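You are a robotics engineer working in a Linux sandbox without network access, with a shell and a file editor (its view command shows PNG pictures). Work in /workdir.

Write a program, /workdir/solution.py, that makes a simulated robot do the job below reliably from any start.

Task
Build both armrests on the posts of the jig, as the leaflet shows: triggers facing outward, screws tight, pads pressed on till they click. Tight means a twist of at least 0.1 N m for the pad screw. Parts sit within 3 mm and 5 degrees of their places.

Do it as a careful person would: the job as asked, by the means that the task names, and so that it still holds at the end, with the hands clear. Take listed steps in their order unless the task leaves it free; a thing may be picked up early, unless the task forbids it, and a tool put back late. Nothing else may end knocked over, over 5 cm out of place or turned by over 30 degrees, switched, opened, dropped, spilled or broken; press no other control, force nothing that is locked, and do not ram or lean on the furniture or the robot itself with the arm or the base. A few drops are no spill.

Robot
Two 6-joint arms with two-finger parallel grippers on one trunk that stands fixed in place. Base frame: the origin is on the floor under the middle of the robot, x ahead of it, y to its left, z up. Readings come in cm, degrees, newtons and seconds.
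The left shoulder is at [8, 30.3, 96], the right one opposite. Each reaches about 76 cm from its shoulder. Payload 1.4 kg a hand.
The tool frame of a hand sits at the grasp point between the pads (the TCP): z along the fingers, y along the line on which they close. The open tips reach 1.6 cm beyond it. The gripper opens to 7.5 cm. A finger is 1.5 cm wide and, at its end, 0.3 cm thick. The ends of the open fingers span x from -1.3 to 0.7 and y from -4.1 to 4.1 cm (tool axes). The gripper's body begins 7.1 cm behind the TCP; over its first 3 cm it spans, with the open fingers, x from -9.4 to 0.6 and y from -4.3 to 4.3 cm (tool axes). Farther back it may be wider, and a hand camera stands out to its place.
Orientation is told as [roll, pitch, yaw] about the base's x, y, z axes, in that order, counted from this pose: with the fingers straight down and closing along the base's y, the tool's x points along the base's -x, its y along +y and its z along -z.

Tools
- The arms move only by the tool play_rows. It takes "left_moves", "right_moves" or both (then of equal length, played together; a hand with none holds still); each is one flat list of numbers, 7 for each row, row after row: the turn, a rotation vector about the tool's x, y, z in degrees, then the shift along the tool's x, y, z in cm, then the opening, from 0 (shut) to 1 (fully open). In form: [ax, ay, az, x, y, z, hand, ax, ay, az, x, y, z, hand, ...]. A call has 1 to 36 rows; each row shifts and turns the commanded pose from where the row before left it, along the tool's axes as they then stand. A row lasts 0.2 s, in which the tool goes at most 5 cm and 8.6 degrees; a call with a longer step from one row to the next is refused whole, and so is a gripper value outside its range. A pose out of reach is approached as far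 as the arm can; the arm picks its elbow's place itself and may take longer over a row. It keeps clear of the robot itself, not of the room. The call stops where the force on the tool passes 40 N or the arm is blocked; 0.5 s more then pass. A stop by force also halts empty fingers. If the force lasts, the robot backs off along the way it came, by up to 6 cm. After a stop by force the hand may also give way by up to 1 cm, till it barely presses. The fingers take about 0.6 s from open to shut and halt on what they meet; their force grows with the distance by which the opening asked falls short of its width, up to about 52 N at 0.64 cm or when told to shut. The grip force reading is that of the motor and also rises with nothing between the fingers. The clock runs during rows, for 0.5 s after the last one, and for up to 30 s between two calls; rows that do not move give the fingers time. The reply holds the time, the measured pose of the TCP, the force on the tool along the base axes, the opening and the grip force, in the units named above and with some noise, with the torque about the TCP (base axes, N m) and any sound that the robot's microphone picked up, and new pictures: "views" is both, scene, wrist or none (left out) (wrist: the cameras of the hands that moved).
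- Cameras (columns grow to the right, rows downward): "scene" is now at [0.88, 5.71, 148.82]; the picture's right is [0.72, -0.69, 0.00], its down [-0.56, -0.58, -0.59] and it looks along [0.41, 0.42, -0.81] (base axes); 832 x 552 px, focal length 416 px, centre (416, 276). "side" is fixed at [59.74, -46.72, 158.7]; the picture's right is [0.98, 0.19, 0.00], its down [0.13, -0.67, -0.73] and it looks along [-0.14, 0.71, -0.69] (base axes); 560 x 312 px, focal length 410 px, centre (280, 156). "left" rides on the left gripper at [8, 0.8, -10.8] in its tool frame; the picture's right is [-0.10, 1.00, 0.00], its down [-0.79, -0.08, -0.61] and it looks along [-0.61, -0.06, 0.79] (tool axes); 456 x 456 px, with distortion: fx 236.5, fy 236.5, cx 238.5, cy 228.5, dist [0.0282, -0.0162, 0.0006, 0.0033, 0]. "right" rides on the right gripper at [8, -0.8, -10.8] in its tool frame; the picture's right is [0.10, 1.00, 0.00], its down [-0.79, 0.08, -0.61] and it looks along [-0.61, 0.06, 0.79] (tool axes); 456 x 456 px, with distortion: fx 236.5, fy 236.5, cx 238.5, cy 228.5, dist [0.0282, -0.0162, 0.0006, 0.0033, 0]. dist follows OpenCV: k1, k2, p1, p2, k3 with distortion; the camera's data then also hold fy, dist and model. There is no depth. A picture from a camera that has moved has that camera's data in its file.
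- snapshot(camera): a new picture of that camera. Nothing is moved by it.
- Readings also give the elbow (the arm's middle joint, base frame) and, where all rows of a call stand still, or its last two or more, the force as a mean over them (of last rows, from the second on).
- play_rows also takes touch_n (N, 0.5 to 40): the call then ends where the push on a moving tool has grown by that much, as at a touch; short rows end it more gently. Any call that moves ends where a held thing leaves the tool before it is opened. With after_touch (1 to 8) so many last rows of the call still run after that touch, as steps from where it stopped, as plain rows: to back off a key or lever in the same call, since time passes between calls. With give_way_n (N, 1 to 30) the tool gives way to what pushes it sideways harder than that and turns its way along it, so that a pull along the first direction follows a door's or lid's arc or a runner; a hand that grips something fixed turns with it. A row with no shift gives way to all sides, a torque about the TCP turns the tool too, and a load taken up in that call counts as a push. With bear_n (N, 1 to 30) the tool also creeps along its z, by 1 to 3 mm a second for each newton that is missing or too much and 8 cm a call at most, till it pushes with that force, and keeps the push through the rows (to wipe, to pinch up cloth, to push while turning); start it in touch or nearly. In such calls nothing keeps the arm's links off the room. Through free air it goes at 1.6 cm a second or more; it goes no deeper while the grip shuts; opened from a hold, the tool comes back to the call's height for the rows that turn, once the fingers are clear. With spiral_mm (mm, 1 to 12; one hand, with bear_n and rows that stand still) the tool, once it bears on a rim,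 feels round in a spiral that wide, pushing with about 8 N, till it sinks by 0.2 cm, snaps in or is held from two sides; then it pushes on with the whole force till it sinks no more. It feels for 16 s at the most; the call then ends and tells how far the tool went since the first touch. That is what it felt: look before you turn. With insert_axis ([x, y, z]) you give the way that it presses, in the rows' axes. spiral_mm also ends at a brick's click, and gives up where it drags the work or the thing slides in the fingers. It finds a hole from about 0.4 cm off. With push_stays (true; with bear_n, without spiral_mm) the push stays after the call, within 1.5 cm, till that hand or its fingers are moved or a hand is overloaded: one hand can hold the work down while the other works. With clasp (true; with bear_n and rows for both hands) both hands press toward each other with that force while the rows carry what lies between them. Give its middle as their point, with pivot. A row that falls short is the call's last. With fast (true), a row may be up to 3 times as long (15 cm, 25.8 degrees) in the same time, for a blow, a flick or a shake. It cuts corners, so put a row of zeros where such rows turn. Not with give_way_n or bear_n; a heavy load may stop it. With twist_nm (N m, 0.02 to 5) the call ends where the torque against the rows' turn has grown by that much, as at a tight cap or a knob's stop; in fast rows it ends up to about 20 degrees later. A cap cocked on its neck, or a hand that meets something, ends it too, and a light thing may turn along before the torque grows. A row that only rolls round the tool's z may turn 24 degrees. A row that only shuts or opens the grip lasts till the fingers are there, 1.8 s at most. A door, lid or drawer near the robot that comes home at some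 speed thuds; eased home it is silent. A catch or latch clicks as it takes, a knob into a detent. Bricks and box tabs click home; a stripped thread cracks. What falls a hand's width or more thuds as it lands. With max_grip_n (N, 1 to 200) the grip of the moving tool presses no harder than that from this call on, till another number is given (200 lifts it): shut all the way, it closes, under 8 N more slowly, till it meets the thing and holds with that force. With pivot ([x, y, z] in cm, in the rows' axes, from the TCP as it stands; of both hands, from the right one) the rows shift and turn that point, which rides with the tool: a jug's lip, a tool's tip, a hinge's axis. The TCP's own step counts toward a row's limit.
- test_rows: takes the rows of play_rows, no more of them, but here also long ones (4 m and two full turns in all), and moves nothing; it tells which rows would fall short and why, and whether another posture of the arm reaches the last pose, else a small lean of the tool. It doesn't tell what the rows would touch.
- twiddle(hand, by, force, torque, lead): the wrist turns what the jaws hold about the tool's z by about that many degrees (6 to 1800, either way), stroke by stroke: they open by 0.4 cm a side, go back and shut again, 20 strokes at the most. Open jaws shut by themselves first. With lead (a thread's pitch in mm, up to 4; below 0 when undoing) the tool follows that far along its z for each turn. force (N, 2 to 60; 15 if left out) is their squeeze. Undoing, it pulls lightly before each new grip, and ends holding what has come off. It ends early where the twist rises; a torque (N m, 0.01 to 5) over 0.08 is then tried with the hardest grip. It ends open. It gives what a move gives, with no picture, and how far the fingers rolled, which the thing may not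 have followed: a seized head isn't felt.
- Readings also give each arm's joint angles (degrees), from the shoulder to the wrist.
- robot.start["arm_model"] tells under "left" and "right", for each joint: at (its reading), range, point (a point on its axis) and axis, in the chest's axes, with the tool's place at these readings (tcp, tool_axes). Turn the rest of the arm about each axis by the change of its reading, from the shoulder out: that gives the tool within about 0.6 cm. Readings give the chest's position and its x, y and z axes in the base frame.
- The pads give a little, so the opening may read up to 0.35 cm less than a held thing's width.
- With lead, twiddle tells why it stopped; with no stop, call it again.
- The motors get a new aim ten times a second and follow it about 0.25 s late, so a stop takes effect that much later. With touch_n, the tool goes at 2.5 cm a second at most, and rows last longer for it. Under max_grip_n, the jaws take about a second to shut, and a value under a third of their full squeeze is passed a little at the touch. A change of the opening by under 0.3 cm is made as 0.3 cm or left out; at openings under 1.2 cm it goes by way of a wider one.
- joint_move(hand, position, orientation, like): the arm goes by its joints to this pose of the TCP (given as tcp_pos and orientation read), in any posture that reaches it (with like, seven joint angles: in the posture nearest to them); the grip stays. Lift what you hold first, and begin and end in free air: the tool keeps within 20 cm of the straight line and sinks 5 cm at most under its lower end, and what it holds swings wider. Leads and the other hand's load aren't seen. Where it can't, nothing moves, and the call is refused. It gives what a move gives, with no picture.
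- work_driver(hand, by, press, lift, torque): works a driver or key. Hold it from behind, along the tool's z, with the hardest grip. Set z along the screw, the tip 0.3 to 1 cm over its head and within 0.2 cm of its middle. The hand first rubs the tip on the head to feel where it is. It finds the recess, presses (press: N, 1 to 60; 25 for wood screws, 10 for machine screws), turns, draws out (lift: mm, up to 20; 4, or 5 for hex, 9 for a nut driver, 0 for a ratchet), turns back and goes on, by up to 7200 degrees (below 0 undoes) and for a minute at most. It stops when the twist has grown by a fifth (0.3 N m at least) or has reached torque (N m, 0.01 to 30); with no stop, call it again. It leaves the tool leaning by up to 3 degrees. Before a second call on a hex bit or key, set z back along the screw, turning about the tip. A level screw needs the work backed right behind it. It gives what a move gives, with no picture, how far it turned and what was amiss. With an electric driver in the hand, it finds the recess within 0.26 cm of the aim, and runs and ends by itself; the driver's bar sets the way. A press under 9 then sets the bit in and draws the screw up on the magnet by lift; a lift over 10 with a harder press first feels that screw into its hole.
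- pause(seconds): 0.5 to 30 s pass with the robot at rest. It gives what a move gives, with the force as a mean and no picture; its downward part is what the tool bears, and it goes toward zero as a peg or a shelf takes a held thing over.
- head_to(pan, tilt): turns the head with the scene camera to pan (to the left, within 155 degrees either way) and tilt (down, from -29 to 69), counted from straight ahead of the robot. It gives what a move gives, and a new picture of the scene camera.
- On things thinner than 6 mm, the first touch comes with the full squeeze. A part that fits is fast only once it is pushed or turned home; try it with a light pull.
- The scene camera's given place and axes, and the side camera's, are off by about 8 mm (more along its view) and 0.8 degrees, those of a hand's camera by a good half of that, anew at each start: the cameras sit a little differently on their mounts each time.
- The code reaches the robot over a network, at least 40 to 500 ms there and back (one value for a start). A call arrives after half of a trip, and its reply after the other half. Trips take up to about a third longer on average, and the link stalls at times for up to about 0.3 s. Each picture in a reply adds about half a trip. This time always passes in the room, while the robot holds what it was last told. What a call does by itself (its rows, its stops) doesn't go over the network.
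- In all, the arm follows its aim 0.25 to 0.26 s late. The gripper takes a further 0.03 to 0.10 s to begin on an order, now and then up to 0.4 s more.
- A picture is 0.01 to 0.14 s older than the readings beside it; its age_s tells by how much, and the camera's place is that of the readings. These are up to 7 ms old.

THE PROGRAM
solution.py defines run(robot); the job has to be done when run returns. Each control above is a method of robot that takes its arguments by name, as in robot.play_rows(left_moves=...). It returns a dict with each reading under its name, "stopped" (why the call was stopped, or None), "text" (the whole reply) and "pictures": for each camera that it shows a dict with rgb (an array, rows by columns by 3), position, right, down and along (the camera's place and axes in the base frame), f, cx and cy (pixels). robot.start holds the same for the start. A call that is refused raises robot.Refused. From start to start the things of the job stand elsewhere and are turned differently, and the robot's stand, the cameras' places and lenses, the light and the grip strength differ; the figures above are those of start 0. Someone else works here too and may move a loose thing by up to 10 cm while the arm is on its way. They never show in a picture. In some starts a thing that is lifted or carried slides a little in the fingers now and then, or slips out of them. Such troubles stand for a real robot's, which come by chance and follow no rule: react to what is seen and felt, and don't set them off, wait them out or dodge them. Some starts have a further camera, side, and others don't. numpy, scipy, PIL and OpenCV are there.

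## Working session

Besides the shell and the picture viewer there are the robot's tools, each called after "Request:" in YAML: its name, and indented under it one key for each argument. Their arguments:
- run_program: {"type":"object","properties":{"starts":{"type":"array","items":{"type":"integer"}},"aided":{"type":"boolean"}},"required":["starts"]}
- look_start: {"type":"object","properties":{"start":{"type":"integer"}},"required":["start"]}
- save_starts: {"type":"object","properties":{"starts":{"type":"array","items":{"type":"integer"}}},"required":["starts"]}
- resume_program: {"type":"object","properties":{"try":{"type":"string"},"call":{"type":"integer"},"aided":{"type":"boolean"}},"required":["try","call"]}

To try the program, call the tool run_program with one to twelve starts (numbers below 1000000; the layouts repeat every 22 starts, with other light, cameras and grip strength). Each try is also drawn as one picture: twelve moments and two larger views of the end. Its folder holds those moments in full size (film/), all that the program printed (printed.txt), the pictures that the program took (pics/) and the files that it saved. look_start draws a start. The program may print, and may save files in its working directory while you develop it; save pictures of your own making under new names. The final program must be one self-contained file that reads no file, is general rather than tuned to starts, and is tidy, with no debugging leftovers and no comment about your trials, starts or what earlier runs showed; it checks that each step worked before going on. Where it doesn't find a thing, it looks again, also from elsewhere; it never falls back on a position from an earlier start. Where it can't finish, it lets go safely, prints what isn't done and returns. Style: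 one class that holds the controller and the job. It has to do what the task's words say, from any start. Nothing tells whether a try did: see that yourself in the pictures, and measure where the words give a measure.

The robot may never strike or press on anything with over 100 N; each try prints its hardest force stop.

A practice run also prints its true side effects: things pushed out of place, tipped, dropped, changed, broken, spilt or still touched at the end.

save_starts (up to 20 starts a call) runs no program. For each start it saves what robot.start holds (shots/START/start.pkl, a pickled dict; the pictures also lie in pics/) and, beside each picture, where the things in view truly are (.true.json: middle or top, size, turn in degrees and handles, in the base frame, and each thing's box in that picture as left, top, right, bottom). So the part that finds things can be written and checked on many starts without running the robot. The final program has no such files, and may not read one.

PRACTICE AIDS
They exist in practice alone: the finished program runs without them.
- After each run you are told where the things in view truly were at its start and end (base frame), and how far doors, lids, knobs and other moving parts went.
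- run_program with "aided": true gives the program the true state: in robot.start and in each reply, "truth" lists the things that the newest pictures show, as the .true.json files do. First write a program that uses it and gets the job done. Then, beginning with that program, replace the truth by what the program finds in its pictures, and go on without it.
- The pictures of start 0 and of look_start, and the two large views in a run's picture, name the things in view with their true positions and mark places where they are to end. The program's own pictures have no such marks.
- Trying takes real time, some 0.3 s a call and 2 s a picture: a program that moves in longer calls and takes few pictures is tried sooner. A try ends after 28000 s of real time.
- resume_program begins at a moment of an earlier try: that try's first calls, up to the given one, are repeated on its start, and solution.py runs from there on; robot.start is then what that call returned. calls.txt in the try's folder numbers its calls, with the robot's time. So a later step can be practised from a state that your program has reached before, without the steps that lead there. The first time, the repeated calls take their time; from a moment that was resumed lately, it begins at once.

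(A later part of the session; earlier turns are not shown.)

```bash
cd /workdir; cat src/c_motion.py
```

```text
class ArmrestBuilder:
    def __init__(self, robot):
        self.robot = robot
        self.random = np.random.default_rng(0)
        self.reply = robot.start
        self.things, self.sounds, self.posts, self.doubtful, self.vain_looks = [], [], [], [], []
        self.driver, self.fallen, self.counted, self.setbacks = None, None, False, 0
        self.last_seen, self.mislaid = np.zeros(3), set()
        self.arms = {name: Record(name=name, side=side, nominal=Record(side=side, base=shift(6, 30 * side, 96)),
                                  base=shift(6, 30 * side, 96), offset=np.zeros(6), backlash=BACKLASH,
                                  slack=np.zeros(6), load=np.zeros(6), friction=np.ones(6), read=None, held=None, grip=None,
                                  opening=min(robot.start[name + '_opening'], FULL_OPENING))
                     for name, side in SIDES.items()}
        self.take_readings(robot.start)
        for arm in self.arms.values():
            arm.aim, arm.usual_base = arm.read.copy(), arm.base
            arm.lens = make_view(robot.start['pictures'][arm.name], None, [])
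            arm.mount = arm.given_mount = inv(arm.read_pose) @ picture_pose(robot.start['pictures'][arm.name])

    # ------------------------------------------------------------ readings

    def call(self, control, **arguments):
        reply = getattr(self.robot, control)(**arguments)
        if 'left_tcp_pos' in reply:
            self.take_readings(reply)
        self.sounds += [line for line in reply['text'].split('\n') if line.startswith('heard')]
        return reply

    def take_readings(self, reply):
        self.reply = reply
        for arm in self.arms.values():
            roll, pitch, yaw = reply[arm.name + '_orientation']
            arm.read_pose = shift(*reply[arm.name + '_tcp_pos']) @ rot(Z, yaw) @ rot(Y, pitch) @ rot(X, roll) @ FINGERS_DOWN
            coarse = np.delete(reply[arm.name + '_joint angles'], 2)
            weights = np.array([6, 6, 6, 1, 1, 1])
            misses = to_step(inv(forward(arm.nominal, coarse + NUDGES)) @ arm.read_pose) * weights
            slope = (misses[0] - misses[1:]).T / NUDGES.max()
            read = coarse + np.linalg.solve(slope.T @ slope + np.eye(6), slope.T @ misses[0])
            if arm.read is not None:
                arm.slack = np.clip(arm.slack - (read - arm.read), -arm.backlash, arm.backlash)
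            arm.read = read
            arm.width = reply[arm.name + '_opening']
            if arm.held:
                arm.held.pose = self.tool(arm) @ arm.grip

    def joints(self, arm):
        return arm.read + arm.offset + arm.slack

    def tool(self, arm):
        return forward(arm, self.joints(arm))

    def other(self, arm):
        return self.arms['right' if arm.name == 'left' else 'left']

    # ------------------------------------------------------------ collisions

    def obstacles(self, ignore=(), sweep=0):
        """The boxes round all things. Drawn out downward by sweep, they also bar a way from so far above."""
        frames, halves = [], []
        for thing in self.things:
            if not any(thing is t for t in ignore):
                for box in np.reshape(getattr(thing, 'boxes', None) or BOXES[thing.kind], (-1, 3, 2)):
                    frames.append(inv(shift(z=-sweep / 2) @ thing.pose @ shift(*box.mean(1))))
                    halves.append((box[:, 1] - box[:, 0] + sweep * abs(thing.pose[2, :3])) / 2)
        return frames, halves

    def body(self, arm, q, opening):
        """Spheres on the hand, and spheres on the links of the arm."""
        poses = link_poses(arm, q)
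        links = np.concatenate([place_beads(pose, spheres) for pose, spheres in zip(poses, ARM)], -2)
        return place_beads(poses[3], hand_beads(opening)), links

    def clearance(self, arm, q, opening=None, ignore=(), table=True, load=True, partner=True, spare=0, sweep=0):
        """Gap between the arm at joint angles q (..., 6) and everything else; spare is given up of the allowance round its bulky parts."""
        opening = arm.width if opening is None else opening
        hand, links = self.body(arm, q, opening)
        if arm.held and load:
            hand = np.concatenate([hand, place_beads(forward(arm, q) @ arm.grip, box_beads(BOXES[arm.held.kind]))], -2)
        spheres = np.concatenate([hand, links], -2)
        spheres[..., 3] = np.maximum(spheres[..., 3] - spare, 0)
        gap = box_gap(spheres, *self.obstacles([arm.held, *ignore], sweep))
        bulky = spheres if table else spheres[..., 2 * len(FINGER):2 * len(FINGER) + len(PALM), :]
        gap = np.minimum(gap, (bulky[..., 2] - bulky[..., 3]).min(-1) - TABLE)
        commanded = place_beads(forward(arm.nominal, q - arm.offset), bulk(opening))
        gap = np.minimum(gap, box_gap(commanded, *TRUNK))
        if partner:
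            gap = np.minimum(gap, self.apart(arm, q, self.joints(self.other(arm))))
        return gap

    def apart(self, arm, q, other_q):
        """Gap between the arm at joint angles q (..., 6) and the other arm at other_q."""
        ours, theirs = self.outline(arm, q)[..., None, :], self.outline(self.other(arm), other_q)
        return (norm(ours[..., :3] - theirs[:, :3]) - ours[..., 3] - theirs[:, 3]).min((-1, -2))

    def outline(self, arm, q):
        """A few large spheres round a whole arm, to keep the two arms apart."""
        poses = link_poses(arm, q)
        hand = np.array([[0, 0, 0, 3], [-1.5, 0, -3.5, 4.5], [-2, 0, -7, 6], [-7, 0, -7, 6], [-4.4, 0, -13, 4.5],
                         [3, 0, -12, 2.5], [8.7, 0, -12, 3]])
        return np.concatenate([place_beads(pose, spheres) for pose, spheres in zip(poses, ARM + [hand])], -2)

    def headroom(self):
        """How high over the table the hands travel: above any loose part, wherever it may have been put."""
        return 4.0 if self.posts and not self.open_seats('column') else 9.7

    # ------------------------------------------------------------ moving

    def play(self, arm, aims, hold=0, **options):
        """Send commanded joint angles to the arm as rows; returns the last reply."""
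        rows, last = [], arm.aim
        for aim in np.clip(aims, *(LIMITS + [-2.6, 2.6]).T):
            for count in itertools.count(1):
                poses = forward(arm.nominal, np.linspace(last, aim, count + 1))
                steps = to_step(inv(poses[:-1]) @ poses[1:])
                if norm(steps[:, :3]).max() < 4.8 and norm(steps[:, 3:]).max() < 8.4:
                    break
            rows += [[*step[3:], *step[:3]] for step in steps]
            last = aim
        rows += [[0] * 6] * hold
        for first in range(0, len(rows), 36):
            moves = [float(v) for row in rows[first:first + 36] for v in (*row, arm.opening / FULL_OPENING)]
            extra = {k: v for k, v in options.items() if k != 'views' or first + 36 >= len(rows)}
            reply = self.call('play_rows', **{arm.name + '_moves': moves}, **extra)
            if reply['stopped'] or 'out of reach' in reply['text']:
                arm.aim, arm.load = arm.read.copy(), np.zeros(6)
                reply['stopped'] = reply['stopped'] or 'out of reach'
                if 'left the tool' in reply['stopped'] and arm.held:
                    self.lose(arm)
                return reply
        arm.aim = np.array(last)
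        return reply

    def lose(self, arm):
        thing, arm.held = arm.held, None
        if thing is self.driver:
            thing.pose = self.holder.pose @ DRIVER_STOWED
        elif thing.seat:
            thing.pose, self.fallen = thing.seat.host.pose @ thing.seat.offset, (arm, thing)
        else:
            self.forget(thing)
        raise Trouble('the %s is not in the fingers' % thing.kind)

    def lead(self, arm, q, push=None):
        """How far the command has to lie beyond the joints to bear what is held, and for a push: a point of the tool and its force."""
        torques = joint_torques(arm, q, *push) if push else np.zeros(6)
        if arm.held:
            part = PARTS[arm.held.kind]
            torques += joint_torques(arm, q, apply(arm.grip, part.middle), [0, 0, part.weight])
        return torques / STIFFNESS

    def bear(self, arm, q, point, force):
        """With the joints at q, push down at a point of the tool. The push lasts till the next move."""
        arm.load = self.lead(arm, q, (point, [0, 0, -force]))
        return self.play(arm, [q - arm.offset + arm.load])

    def lean(self, arm, goal, point, force, rows=5, stay=5):
        """Ease toward a tool pose against whatever is touched, with a force at a point of the tool and a slight tremor."""
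        q = inverse(arm, goal)
        if joint_room(q) < -3:
            raise Trouble('a pose is out of reach')
        arm.load = self.lead(arm, q, (point, force))
        aims = np.linspace(arm.aim, q - arm.offset + arm.load, rows + 1)
        aims = [*aims[1:], *[aims[-1]] * stay]
        sizes = ([0.75] * len(aims) + TREMOR)[-len(aims):]
        return self.play(arm, [aim + (-1) ** k * sizes[k] * WRIST for k, aim in enumerate(aims)])

    def drive(self, arm, path, learn=0.8, shake=True, push=None, widen=0.5, **options):
        """Move through true joint angles. The large joints are led by their friction; a slight tremor frees the wrist of its own."""
        aims, last, way, shaken = [], self.joints(arm), np.zeros(6), WRIST & shake
        rest = arm.read + np.clip(arm.aim - arm.load - arm.read, -0.5, 0.5)
        for q in path:
            moving = (abs(q - last) > 0.03) | shaken
            way, last = np.where(moving, np.copysign(1, q - last), way), np.where(moving, q, last)
            arm.load = self.lead(arm, last, push)
            friction = arm.friction * (FRICTION_PLAY + FRICTION_BY_REACH * norm((forward(arm, last) - arm.base)[:2, 3]))
            slack_aim = np.where(way == 0, rest, last - arm.offset + way * arm.backlash) + arm.load
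            aims.append(slack_aim + way * friction * ~shaken)
        aims += [aims[-1]] * 2 + [slack_aim] * (len(TREMOR) - 3 if shake else 1)
        sizes = [0.75] * (len(aims) - len(TREMOR)) + TREMOR
        reply = self.play(arm, [aim + (-1) ** k * sizes[k] * shaken for k, aim in enumerate(aims)], **options)
        if reply['stopped']:
            # The sag under the driver's weight can pass for a blocked arm.
            if not (arm.held is self.driver is not None and 'blocked;' in reply['stopped'] and abs(last - self.joints(arm)).max() < 8):
                raise Trouble('the %s arm was stopped: %s' % (arm.name, reply['stopped']))
            if self.play(arm, [slack_aim])['stopped']:
                learn = 0
        arm.last_move = Record(way=way, goal=last, friction=friction)
        self.learn(arm, learn, widen)

    def learn(self, arm, share=0.8, widen=0.5):
        """Make up for a share of the last move's miss from now on; widen is the part of it that is put down to friction."""
        move = arm.last_move
        short = share * move.way * (move.goal - self.joints(arm))
        wider = np.clip(arm.friction * (1 + widen * ~WRIST * short / move.friction), 0.7, 1.4) / arm.friction
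        arm.friction = arm.friction * wider
        arm.aim = arm.aim - move.way * (short - (wider - 1) * move.friction)

    def line_joints(self, arm, goal, start=None, step=1.0):
        start = self.tool(arm) if start is None else start
        turn = to_step(inv(start) @ goal)
        count = int(1 + max(norm(turn[:3]) / step, norm(turn[3:]) / (3 * step)))
        return inverse(arm, np.array([start @ from_step(turn * k / count) for k in range(1, count + 1)]))

    def line(self, arm, goal, step=1.0, **options):
        path = self.line_joints(arm, goal, step=step)
        if joint_room(path).min() < -3:
            raise Trouble('a straight move is out of reach')
        self.drive(arm, path, **options)

    def passage(self, arm, goal, margin):
        """A test of whether a straight move of the joints is free on a way to goal; near the way's ends it asks for less room."""
        start, opening, headroom = self.joints(arm), max(arm.opening, arm.width), self.headroom()
        ends = self.clearance(arm, np.array([start, goal]), opening)

        def free(a, b):
            q = np.linspace(a, b, int(2 + abs(b - a) @ SWEEP / 1.5))
            tools = forward(arm, np.vstack([q, start, goal]))
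            heights, ways = altitude(tools), tools[:-2, None, :3, 3] - tools[-2:, :3, 3]
            floor = (heights[-2:] - 2.5 / margin + 0.3 * margin * norm(ways[..., :2])).min(1)
            need = (ends - 0.25 / margin + 0.1 * margin * norm(ways)).min(1)
            return (heights[:-2] >= np.minimum(floor, headroom)).all() and (self.clearance(arm, q, opening) >= np.minimum(need, margin)).all()

        return free

    def route(self, arm, goal, attempts=150, margin=2.5):
        """Joint angles of a free way to goal, if need be from two trees that grow toward each other; None if none is found."""
        start, headroom, free = self.joints(arm), self.headroom(), self.passage(arm, goal, margin)

        def ladder(q):
            ways, tool = [[q]], forward(arm, q)
            rungs = [inverse(arm, shift(z=headroom + 1 - altitude(tool)) @ tool)] * int(altitude(tool) < headroom)
            for shoulder, elbow in ((q[1] - 6, q[2] - 2), (q[1] - 12, q[2] + 2), (q[1] - 22, q[2] + 10), PARKED[1:3]):
                rungs.append(np.clip([q[0], shoulder, elbow, q[1:4].sum() - shoulder - elbow - 3, *q[4:]], *LIMITS.T))
            for rung in rungs:
                if joint_room(rung) >= 0 and free(ways[-1][-1], rung):
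                    ways.append(ways[-1] + [rung])
            return ways

        def shortened(way):
            k = 0
            while k < len(way) - 2:
                if free(way[k], way[k + 2]):
                    del way[k + 1]
                else:
                    k += 1
            return way[1:]

        if free(start, goal):
            return [goal]
        trees = [ladder(start), ladder(goal)]
        for k in range(max(map(len, trees))):
            near, far = (tree[min(k, len(tree) - 1)] for tree in trees)
            if k and free(near[-1], far[-1]):
                return shortened(near + far[::-1])
        for attempt in range(attempts):
            near, far = trees[attempt % 2], trees[1 - attempt % 2]
            wish = start + (goal - start) * self.random.random() + self.random.normal([0, -10, 0, 0, 0, 0], [15, 20, 20, 25, 20, 30])
            branch = min(near, key=lambda way: norm(way[-1] - wish))
            node = branch[-1] + (wish - branch[-1]) * min(1, self.random.uniform(8, 45) / norm(wish - branch[-1]))
            if joint_room(node) > 0 and free(branch[-1], node):
                near.append(branch + [node])
                facing = min(far, key=lambda way: norm(way[-1] - node))
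                if free(node, facing[-1]):
                    return shortened((near[-1] + facing[::-1])[::-1 if attempt % 2 else 1])
        return None

    def lowered(self, arm, way):
        """Bend a way so that it keeps the held part low over the middle of the table, where a slip does little harm."""
        def hazard(*corners):
            q = np.concatenate([np.linspace(a, b, 8) for a, b in zip(corners, corners[1:])])
            x, _, z = np.moveaxis(apply(inv(self.jig.pose) @ forward(arm, q), FINGERTIPS), -1, 0)
            return ((z + 3 * np.maximum(abs(x + 12) - 18, 0))[1:] * (abs(np.diff(q, axis=0)) @ SWEEP)).sum(0)

        free, way = self.passage(arm, way[-1], 2.5), [self.joints(arm)] + way
        for _ in range(40):
            k = self.random.integers(len(way) - 1)
            part = way[k:k + self.random.integers(2, 4)]
            tools = forward(arm, part[0] + (part[-1] - part[0]) * self.random.uniform(0.1, 1, (60, 1)))
            moves = self.random.normal([0, 0, -2], [6, 6, 4], (60, 3))
            moves[:, 2] = np.maximum(moves[:, 2], self.headroom() + 0.7 - altitude(tools))
            corners = inverse(arm, shift(*moves.T) @ tools)
            corners = corners[joint_room(corners) > 2]
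            gains = hazard(*part) - hazard(*np.broadcast_arrays(part[0], corners, part[-1])) - 10 * (4 - len(part))
            if (gains > 0).any():
                corner = corners[np.argmax(gains * self.random.random(len(gains)))]
                if free(part[0], corner) and free(corner, part[-1]):
                    way[k + 1:k + len(part) - 1] = [corner]
        return way[1:]

    def travel(self, arm, goal, **options):
        """Go through free air to joint angles or to a tool pose; slowly where the way is narrow or a part is carried."""
        arm.base = arm.usual_base
        goal = inverse(arm, goal) if goal.ndim == 2 else goal
        if joint_room(goal) < -3:
            raise Trouble('a pose is out of reach')
        if not self.other(arm).held and self.apart(arm, goal, self.joints(self.other(arm))) < 3.5 - 2 * (not arm.held):
            self.park(self.other(arm))
        wide = self.route(arm, goal)
        way = wide or self.route(arm, goal, 150, 1.5) or self.route(arm, goal, 300, 0.6)
        if way is None:
            raise Trouble('no free way for the %s arm' % arm.name)
        if arm.held:
            way = self.lowered(arm, way)
        if arm.held or not wide:
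            self.note('SLOW' if wide else 'NARROW', arm.name, *[apply(forward(arm, q), FINGERTIPS) for q in way])
            corners = [self.joints(arm)] + way
            way = [q for a, b in zip(corners, way) for q in np.linspace(a, b, int(2 + norm(b - a) / (5 if wide else 3)))[1:]]
        before = way[-2] if len(way) > 1 else self.joints(arm)
        ease = goal + (before - goal) * min(1, 2 / (norm(before - goal) + 1e-6))
        self.drive(arm, way[:-1] + [ease, goal], learn=1, shake=False, widen=0, **options)

    def shoulder_arc(self, arm, point):
        """The way that a point of the tool goes for each degree of the shoulder joint."""
        spots = apply(forward(arm, self.joints(arm) + NUDGES[[0, 2]]), point)
        return (spots[1] - spots[0]) / NUDGES.max()

    def settle(self, arm, goal, point, low, high, tolerance=0.05, tries=10, turn=1.2):
        """Hold a point of the tool between two heights over its place at the goal pose, so that the shoulder joint alone lowers it there."""
        arc = self.shoulder_arc(arm, point)
        wanted = apply(goal, point) + (low + high) / 2 * arc / arc[2]
        tolerances = np.array([tolerance, tolerance, (high - low) / 2, 1.2, 1.2, turn])

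        def error(q):
            pose = forward(arm, q)
            miss = wanted - apply(pose, point)
            lean = Rotation.from_matrix(goal[:3, :3] @ pose[:3, :3].T).as_rotvec(degrees=True)
            return np.r_[miss[:2] - miss[2] * arc[:2] / arc[2], miss[2], lean] / tolerances

        distances = [np.inf, np.inf]
        for _ in range(tries):
            q = self.joints(arm)
            miss = error(q)
            self.note('  settle', miss * tolerances, q)
            if abs(miss).max() < 1:
                return True
            distances.append(norm((miss * tolerances)[:3]))
            if min(distances[-3:]) > 1.1 and distances[-1] > 0.75 * distances[-3]:
                raise Trouble('the %s hand is held up' % arm.name)
            slope = np.array([miss - error(q + nudge) for nudge in NUDGES[1:]]).T / NUDGES.max()
            for large in ([], [0], [2], [0, 2], [1], [0, 1], [1, 2], [0, 1, 2]):
                used, change = large + [3, 4, 5], np.zeros(6)
                change[used] = np.linalg.solve(slope[:, used].T @ slope[:, used] + 0.05 * np.eye(len(used)), slope[:, used].T @ miss)
                if abs(miss - slope @ change).max() < (0.5 if large else 0.9):
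                    break
            self.drive(arm, [q + change])
        return abs(error(self.joints(arm))).max() < 1

    def dip(self, arm, point, depth):
        """Lower a point of the tool with the shoulder joint alone; returns how far it went."""
        before, turn = apply(self.tool(arm), point)[2], -depth / self.shoulder_arc(arm, point)[2]
        self.drive(arm, self.joints(arm) + np.outer([0.33, 0.67, 1], [0, turn, 0, 0, 0, 0]), learn=0, shake=False)
        return before - apply(self.tool(arm), point)[2]

    def probe(self, arm, point, depth, clear):
        """Lower a point of the tool by depth, or till it rests on something and the wrist yields. The first part of the way is clear."""
        sunk, extra, wrist = 0, 0, arm.read[3:5]
        for _ in range(7):
            sunk += self.dip(arm, point, depth - sunk + extra)
            yielded = abs(arm.read[3:5] - wrist).max()
            self.note('  probe', depth, sunk, extra, arm.read[3:5] - wrist, arm.friction[1])
            if yielded > (0.22 if sunk > clear else 0.5):
                return
            if extra == 0 and not clear < sunk < depth:
                self.learn(arm)
            else:
                extra += 0.2
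            if sunk > depth - 0.1 or extra > 0.9:
                return

    def scrub(self, arm, point, centre, radius):
        """Rub a point of the tool lightly round a place, with the shoulder and the wrist alone, so that it drops into any hole there."""
        q, used, count = self.joints(arm), [1, 3, 4], np.arange(25)
        places = apply(forward(arm, q + NUDGES), point)
        spiral = radius * np.minimum(count / 16, 6 - count / 4) * np.exp(0.25j * np.pi * count)
        spots = np.c_[centre[0] + spiral.real, centre[1] + spiral.imag, np.full(len(count), places[0, 2] - 0.1)]
        path = np.tile(q, (len(count), 1))
        path[:, used] += np.linalg.solve((places[1:] - places[0])[used].T / NUDGES.max(), (spots - places[0]).T).T
        self.drive(arm, path, learn=0, shake=False, push=(point, [0, 0, -1.2]))

    def hoist(self, arm, point, height):
        for _ in range(5):
            if height > 0.12:
                height += self.dip(arm, point, -height)
                self.learn(arm)

    def jaws(self, arm, opening, force=200, **options):
        """Open or shut the fingers with the joints at rest."""
        arm.opening = float(np.clip(opening, 0, FULL_OPENING))
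        return self.play(arm, [arm.aim], hold=2, max_grip_n=force, **options)
```

```bash
cd /workdir; cat t_top5.py; cat rel_exp.py; cat rel_code.py; cat rel.json; cat rr.sh
```

```text
from t_top3 import *
A=[a for a in A if a['share'][1]>.45 and a['tag']!='073_77@726']
def feats(view, hole, sig=2, rad=.5, cap=.15, edge=1.55, z=1.4,pre=0):
    x, y = np.meshgrid(*[np.arange(-2.2, 2.25, 0.1)] * 2)
    grey = brightness(view, hole, np.c_[x.ravel(), y.ravel(), np.zeros(x.size)]).reshape(x.shape)
    grey = grey - np.median(grey[abs(y[:,0])>pre], axis=0)
    detail = np.minimum(abs(grey - cv2.GaussianBlur(grey, (0, 0), sig)), cap)
    eye = apply(inv(hole), world(view.camera)[:3, 3])
    def away(pose):
        head = apply(pose, [0, 0, 0.2]);spot = eye + (head - eye) * eye[2] / (eye[2] - head[2])
        return np.hypot(x - spot[0], y - spot[1])
    free=(away(shift(z=.68))>.7)&(np.hypot(x,y)>.65)&(abs(x)<edge)&(abs(x+1.1*eye[0]/eye[2])<edge)
    ring = [(detail*free)[m].sum()/((free&m).sum()+15) for a in range(0, 360, 5) for m in [away(rot(Z, a) @ rot(Y, 65) @ shift(z=z))<rad]]
    return detail[away(shift(z=.68))<rad].mean(), max(ring), 5 * np.argmax(ring), np.percentile(grey[np.hypot(x, y) < .3], 70), detail,grey
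if __name__=='__main__':
    cls=np.array([0 if not a['truth'] else 2 if a['truth'][1]>20 else 1 for a in A]);print(np.bincount(cls))
    R=np.array([feats(a['view'],a['hole'])[:4] for a in A]);cls[R[:,3]<-.8]=0;print(np.bincount(cls),'hole grey',np.sort(R[cls==0,3])[-3:],np.sort(R[cls>0,3])[:3])
    for sig,rad,cap,pre in itertools.product((1,1.5,2.5),(.35,.5),(.08,.2),(0,.7)):
        R=np.array([feats(a['view'],a['hole'],sig,rad,cap,pre=pre)[:4] for a in A])
        s,l=np.sort(R[cls==1,1]),np.sort(R[cls==2,1]);print(sig,rad,cap,pre,'stand',np.round(s[[-1,-2,-4,-8,-30]]*1000),'lying',np.round(l[[0,1,2,3,-1]]*1000),'ratio %.2f'%(l[:2].mean()/s[-2:].mean()))
from devb import *
import json
def run(robot):
    C=json.load(open('/workdir/rel.json'))
    for c in C: c['L']=pickle.load(open('/workdir/runs/%s/light.pkl'%c['run'],'rb'))
    def when(c): return max(e[2].get('time_s',0) for e in c['L'][:c['call']+1])
    c=min(C,key=lambda c:abs(when(c)-robot.start['time_s']));L=c['L']
    D=Dev(robot,'/workdir/runs/%s/%s'%(c['run'],c['state']));D.n=c['call']
    for h,arm in D.arms.items():
        s=L[c['call']][3][h]
        arm.aim,arm.read,arm.slack,arm.base,arm.grip,arm.width=s['aim'],s['read'],s['slack'],s['base'],s['grip'],s['width']
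        arm.opening=0 if s['held'] else 7.5;arm.load=np.zeros(6)
    arm=D.arms[c['arm']];post=[p for p in D.posts if p.side==c['side']][0];hole=c['hole']
    k=c['call']
    while L[k-1][3][arm.name]['held']: k-=1
    arm.first_grip=L[k][3][arm.name]['grip'];arm.grip_width=.95
    thing=min(D.loose('screw'),key=lambda t:norm(t.pose[:2,3]-forward(arm,L[k][3][arm.name]['q'])[:2,3]));arm.held=thing
    D.take_readings(robot.start)
    seat=thing.seat=min(D.seats('screw',post,hole),key=lambda s:norm(to_step(inv(s.host.pose@s.offset)@thing.pose)[3:]))
    def show(tag,r=None):
        d=D.call('snapshot',camera=c['arm']);d2=D.call('snapshot',camera=D.other(arm).name)
        T={(t['name'],tuple(t['centre'])):t for t in d.get('truth',[])+d2.get('truth',[]) if KIND.get(t['name']) in('screw','plate','column') and t['centre'][2]>80 and abs(t['centre'][1]-D.tool(arm)[1,3])<7}
        D.note('SHOW',tag,'tips',apply(D.tool(arm),FINGERTIPS),'w',arm.width,D.sounds,[(KIND[t['name']][:3],t['centre'],t.get('yaw'),t.get('tilt')) for t in T.values()])
    try: exec(open('/workdir/rel_code.py').read(),{**globals(),**locals()})
    except Exception: D.note('FAILED',traceback.format_exc()[-900:])
    D.save()
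D.hoist(arm,FINGERTIPS,.3);D.line(arm,shift(-.7,.15,0.05)@D.tool(arm),learn=0);D.note('miss',D.miss(arm,seat));show('aside');D.release(arm,[0,0,3.5]);show('up');D.park(D.other(arm))
pickle.dump({k:v for k,v in vars(D).items() if k not in('robot','log','marks','out','t0','reply','troubles')},open('state_lying.pkl','wb'))
for p,h,count in ((post,hole,7),):
    s=D.seats('screw',p,h)[0];place=s.host.pose@s.offset
    for k in range(count):
        q,rays=D.viewpoints(arm,place[:3,3]+[0,0,1.2],13,21)
        j=np.argmax(unit(rays)[:,2]-.008*norm(rays)+D.random.uniform(0,.15,len(q)))
        v=D.go_and_look(arm,q[j])
        pickle.dump(dict(view=v,things=D.things,plate=p.parts['plate'],place=place,thing=thing,truth=D.reply.get('truth')),open('top_%d_%d_%d.pkl'%(p.side,h,k),'wb'))
        D.note('TOP',p.side,h,unit(rays)[j,2],norm(rays[j]))
[{"run":"073_start81","state":"state_0515.pkl","call":556,"arm":"right","side":-1,"hole":-3.6},
 {"run":"073_start87","state":"state_0491.pkl","call":519,"arm":"left","side":1,"hole":-3.6}]
d=$(ls -d runs/0* | tail -1); sed "s/('col[^)]*), //" $d/notes.txt | cut -c1-300
```

```bash
cd /workdir; cat src/b4_detect.py; cat t_top3.py
```

```text
# ---------------------------------------------------------------- finding loose parts

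# Colour against the mat, its spread, and the cell size (cm) at which a part is searched for.
LOOKS = {
    'pad': ([0.16, 0.13, -1.15], [0.05, 0.06, 0.4], 0.5),
    'column': ([0.16, 0.13, -0.95], [0.05, 0.06, 0.5], 0.4),
    'plate': ([0.21, -0.1, 0.05], [0.045, 0.08, 0.55], 0.3),
    'trigger': ([0.72, -0.43, -0.5], [0.17, 0.22, 0.6], 0.2),
    'screw': ([0.21, -0.14, -0.2], [0.06, 0.07, 0.7], 0.1),
    'spring': ([0.15, 0.06, -0.3], [0.05, 0.06, 0.9], 0.1),
}
YELLOW = -0.5


def likeness(colour, kind):
    """How much of each colour is that of a part; small parts are seen blended with the mat."""
    mean, spread = np.float32(LOOKS[kind][:2])
    share = np.clip(colour[..., :1] / mean[0], 0, 1) if kind in SHINY else np.float32([1])
    return share[..., 0] / (1 + (((colour - share * mean) / spread) ** 2).sum(-1) ** 2 / 25)


def silhouettes(view, items, margin):
    mask = np.zeros(view.rgb.shape[:2], np.uint8)
    for item in items:
        local = inv(world(view.camera)) @ world(item)
        for part in MODELS[item.kind]:
            corners = apply(local, part.points)
            if corners[:, 2].min() > 1:
                cv2.fillConvexPoly(mask, cv2.convexHull(pixels(view, corners).round().astype(np.int32)), 1)
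    return cv2.dilate(mask, np.ones((2 * margin + 1,) * 2))


def stencil(kind, pose, eye, middle, cell, half):
    """Weights that favour a part's silhouette, as the eye sees it on a level plane, and those of a band round it."""
    mask = np.zeros((2 * half + 1,) * 2, np.uint8)
    for part in MODELS[kind]:
        rays = apply(pose, part.points) - eye
        corners = (eye + rays * (middle[2] - eye[2]) / np.minimum(rays[:, 2:], -1) - middle)[:, :2] / cell + half
        cv2.fillConvexPoly(mask, cv2.convexHull((16 * corners).round().astype(np.int32)), 1, shift=4)
    band = cv2.dilate(mask, cv2.getStructuringElement(cv2.MORPH_ELLIPSE, (9, 9))) - cv2.dilate(mask, np.ones((3, 3)))
    return np.float32(mask / mask.sum()), np.float32(band / max(band.sum(), 1))


def detect(view, kind, known, centre, reach, count, rests):
    """The likeliest poses of a kind of part on the table near a place, in one of some rests, as (score, pose), best first."""
    cell, eye = LOOKS[kind][2], world(view.camera)[:3, 3]
    corners = np.vstack([part.points for part in MODELS[kind]])
    size = np.ptp(corners, axis=0)
    height = TABLE + (0.4 if kind == 'screw' else size[2] / 2)
    half = int(0.75 * size.max() / cell) + 6
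    steps = np.arange(-int(reach / cell) - 2 * half, int(reach / cell) + 2 * half + 1) * cell
    spots = np.dstack([*np.meshgrid(centre[0] + steps, centre[1] + steps), np.full((len(steps),) * 2, height)])
    uv = project(view, spots.reshape(-1, 3)).reshape(len(steps), -1, 2).astype(np.float32)
    covered = silhouettes(view, known + view.robot_parts, 2) > 0
    alike = likeness(view.colour, kind)
    busy = np.maximum(alike, (0.9 if kind in SHINY else 0.5) * np.clip(view.colour[..., 0] / 0.15, 0, 1))
    busy *= np.clip((view.colour[..., 1] - YELLOW) / 0.2, 0, 1) if kind in SHINY else 1
    alike, busy = (cv2.remap(np.float32(np.where(covered, 0.15, layer)), uv, None, cv2.INTER_LINEAR, borderValue=0.15)
                   for layer in (alike, busy))
    width = np.sqrt(size.min() * size.max()) / cell
    blobs = cv2.GaussianBlur(alike, (0, 0), 0.3 * width) - cv2.GaussianBlur(busy, (0, 0), 0.9 * width)
    blobs[norm(spots[..., :2] - centre[:2]) > reach] = 0

    def match(at, rest, yaw, slack):
        window = tuple(slice(k - half - slack, k + half + slack + 1) for k in at)
        inside, band = stencil(kind, flat(*spots[at][:2], yaw) @ rest, eye, spots[at], cell, half)
        scores = cv2.matchTemplate(alike[window], inside, cv2.TM_CCORR) - cv2.matchTemplate(busy[window], band, cv2.TM_CCORR)
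        _, score, _, place = cv2.minMaxLoc(scores)
        return score, (at[0] + place[1] - slack, at[1] + place[0] - slack), rest, yaw

    found = []
    for _ in range(count):
        seed = np.unravel_index(blobs.argmax(), blobs.shape)
        if blobs[seed] < 0.06:
            break
        best = max((match(seed, rest, yaw, half // 2) for rest, period in rests for yaw in range(0, period, 12)), key=first)
        for turn in (6, 3, 2):
            best = max((match(best[1], best[2], best[3] + k * turn, half // 6) for k in (-2, -1, 0, 1, 2)), key=first)
        found.append((best[0], flat(*spots[best[1]][:2], best[3]) @ best[2]))
        blobs[norm(spots - spots[seed]) < 0.6 * size.min() + 0.3] = 0
        blobs[(abs(apply(inv(found[-1][1]), spots)[..., :2]) < size[:2] / 2 + 0.2 * size.max() + 0.4).all(-1)
              & (norm(spots[..., :2] - found[-1][1][:2, 3]) < size.max())] = 0
    found.sort(key=first, reverse=True)
    return [(score, pose) for k, (score, pose) in enumerate(found)
            if all(norm(pose[:2, 3] - better[:2, 3]) > 0.8 * size.min() + 0.3 for _, better in found[:k])]


def same_place(one, other, small=1.0):
    """Whether two sightings of a kind of part are of the same one; small parts count as two if they are farther apart than small."""
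    return norm(top_of(one)[:2] - top_of(other)[:2]) < (small if one.kind in SHINY else 2.3 if one.kind == 'trigger' else 3.8)


def loosened(kind, pose, sigma, pivot=None, parent=None):
    """A body that a fit may shift and turn about a pivot."""
    pivot = pose if pivot is None else pivot
    return body(kind, inv(pivot) @ pose, body('block', pivot, parent, sigma))


def resting(kind, pose, spread=0.6, turn=6):
    """A body that may slide and turn on the table; a fallen column may also lean on something."""
    leaning = kind == 'column' and pose[2, 2] < 0.7
    pivot = apply(pose, PARTS[kind].middle) if leaning else pose[:3, 3]
    part = loosened(kind, pose, [spread, spread, *((0.5, 5, 5) if leaning else (0.04, 0.15, 0.15)), turn], shift(*pivot))
    part.loose = True
    return part


def brightness(view, pose, points):
    uv = project(view, apply(pose, points)).astype(np.float32)
    return cv2.remap(view.colour[..., 2], uv[None], None, cv2.INTER_LINEAR, borderMode=cv2.BORDER_REPLICATE)[0]


def turned_right(view, kind, pose):
    """Of a pose and its half turn, the one in which a column's slot or a trigger's cup lies where the picture has it."""
    def evidence(option):
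        if kind == 'column':
            gap, wall = ([[x, y, 8.4] for x in (1.35, 1.5, 1.65) for y in ys] for ys in (np.linspace(-0.5, 0.5, 5), (-2, -1.6, 1.6, 2)))
        else:
            gap, wall = disc(-1.35, 0, 1.45, 0.35), disc(-1.35, 0, 1.45, 0.9)
        return abs(brightness(view, option, gap) - np.median(brightness(view, option, wall))).mean()

    return max(pose, pose @ rot(Z, 180), key=evidence) if kind in ('column', 'trigger') else pose


def recognise(view, kind, pose, known):
    """Fit a part's outline from a rough pose; returns the pose, and the share of the outline that lies on edges."""
    part = resting(kind, turned_right(view, kind, pose), turn=20 if kind == 'screw' else 6)
    seen, share = fit([(view, part)], known + [part], (3, 3, 2, 2) if kind in SHINY else (6, 5, 4, 3, 2, 2), 3)[0]
    return turned_right(view, kind, world(part)), share * (seen > 10)


def in_view(view, points, others, margin=0.5):
    uv = project(view, points)
    inside = (uv > 30).all(1) & (uv < np.array(view.rgb.shape[1::-1]) - 30).all(1)
    return inside & ~hidden(points, world(view.camera)[:3, 3], [(item, margin) for item in others + view.robot_parts])


def clutter(view, plate, others):
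    """How strongly something stands out against the floor of a plate, and where along the plate that is."""
    x, y = np.meshgrid(np.arange(-1.6, 1.65, 0.1), np.arange(-6.8, 6.85, 0.1))
    floor = np.c_[x.ravel(), y.ravel(), np.full(x.size, 0.2)]
    grey = brightness(view, plate.pose, floor).reshape(x.shape)
    plain = np.minimum(np.hypot(x, y) - 0.72, np.hypot(x, abs(y) - 3.6) - 0.41) > 0.25
    plain &= in_view(view, apply(plate.pose, floor), others, 0.3).reshape(x.shape)
    odd = plain * np.minimum(abs(grey - median_filter(grey, (55, 1), mode='mirror')), 0.5)
    odd = cv2.GaussianBlur(odd, (0, 0), 3.5, borderType=cv2.BORDER_CONSTANT)
    return odd.max(), y.ravel()[odd.argmax()]


def patches(view, mask, least, height):
    """For each patch of at least so many pixels in a mask, where its rays meet a level plane."""
    _, labels, stats, _ = cv2.connectedComponentsWithStats(mask.astype(np.uint8))
    return [on_plane(view, np.argwhere(labels == k)[:, ::-1], height) for k in np.nonzero(stats[1:, 4] >= least)[0] + 1]


def zone(pose, *boxes):
    """Room that the arms keep out of."""
    item = body('block', pose)
    item.boxes = boxes
    return item
from t_top import *
if not os.path.exists('tops2.pkl'):
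    A=pickle.load(open('tops.pkl','rb'))
    for a in A: a['d']=a.pop('dist')
    for f in sorted(glob.glob('runs/08[01]_*/top_*.pkl')):
        c=prep(f);P=c['plate'].pose;v=c['view'];hole=min((P@shift(0,s*3.6,.2) for s in(1,-1)),key=lambda h:norm(h[:3,3]-c['place'][:3,3]));ray=world(v.camera)[:3,3]-hole[:3,3]
        A.append(dict(tag=f[5:8]+f.split('top')[1][:-4],view=Record(colour=np.float32(v.colour),camera=body('block',world(v.camera)),focal=v.focal,centre=v.centre,dist=v.dist),hole=hole,truth=(86.5,66) if '081' in f else [] if '_1_3_' in f and '_-1_3' not in f else (86.3,0),steep=unit(ray)[2],d=norm(ray),share=c['share']))
    pickle.dump(A,open('tops2.pkl','wb'))
A=pickle.load(open('tops2.pkl','rb'))
def feats(view, hole, sig=2, rad=.5, cap=.15, margin=.15, z=1.35):
    x, y = np.meshgrid(*[np.arange(-2.2, 2.25, 0.1)] * 2)
    grey = brightness(view, hole, np.c_[x.ravel(), y.ravel(), np.zeros(x.size)]).reshape(x.shape)
    grey = grey - np.median(grey, axis=0)
    detail = np.minimum(abs(grey - cv2.GaussianBlur(grey, (0, 0), sig)), cap)
    eye = apply(inv(hole), world(view.camera)[:3, 3])
    def away(pose):
        head = apply(pose, [0, 0, 0.2]);spot = eye + (head - eye) * eye[2] / (eye[2] - head[2])
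        return np.hypot(x - spot[0], y - spot[1])
    free=(away(shift(z=.68))>.5+margin)&(np.hypot(x,y)>.41+margin)
    ring = [(detail*free)[away(rot(Z, a) @ rot(Y, 65) @ shift(z=z))<rad].mean() for a in range(0, 360, 5)]
    return detail[away(shift(z=.68))<rad].mean(), max(ring), 5 * np.argmax(ring), np.percentile(grey[np.hypot(x, y) < .3], 70), detail,grey
if __name__=='__main__':
    cls=np.array([0 if not a['truth'] else 2 if a['truth'][1]>20 else 1 for a in A]);print(np.bincount(cls))
    for sig,rad,cap,margin in itertools.product((1,1.5,2.5),(.35,.5),(.06,.15),(.15,.3)):
        R=np.array([feats(a['view'],a['hole'],sig,rad,cap,margin)[:4] for a in A])
        s,l=np.sort(R[cls<2,1]),np.sort(R[cls==2,1]);print(sig,rad,cap,margin,'stand',np.round(s[[-1,-2,-4,-8,-40]]*1000),'lying',np.round(l[[0,1,2,3,-1]]*1000),'ratio %.2f'%(l[1]/s[-3]))
    R=np.array([feats(a['view'],a['hole'])[:4] for a in A]);print('hole grey',np.sort(R[cls==0,3])[-5:],np.sort(R[cls>0,3])[:5])
```

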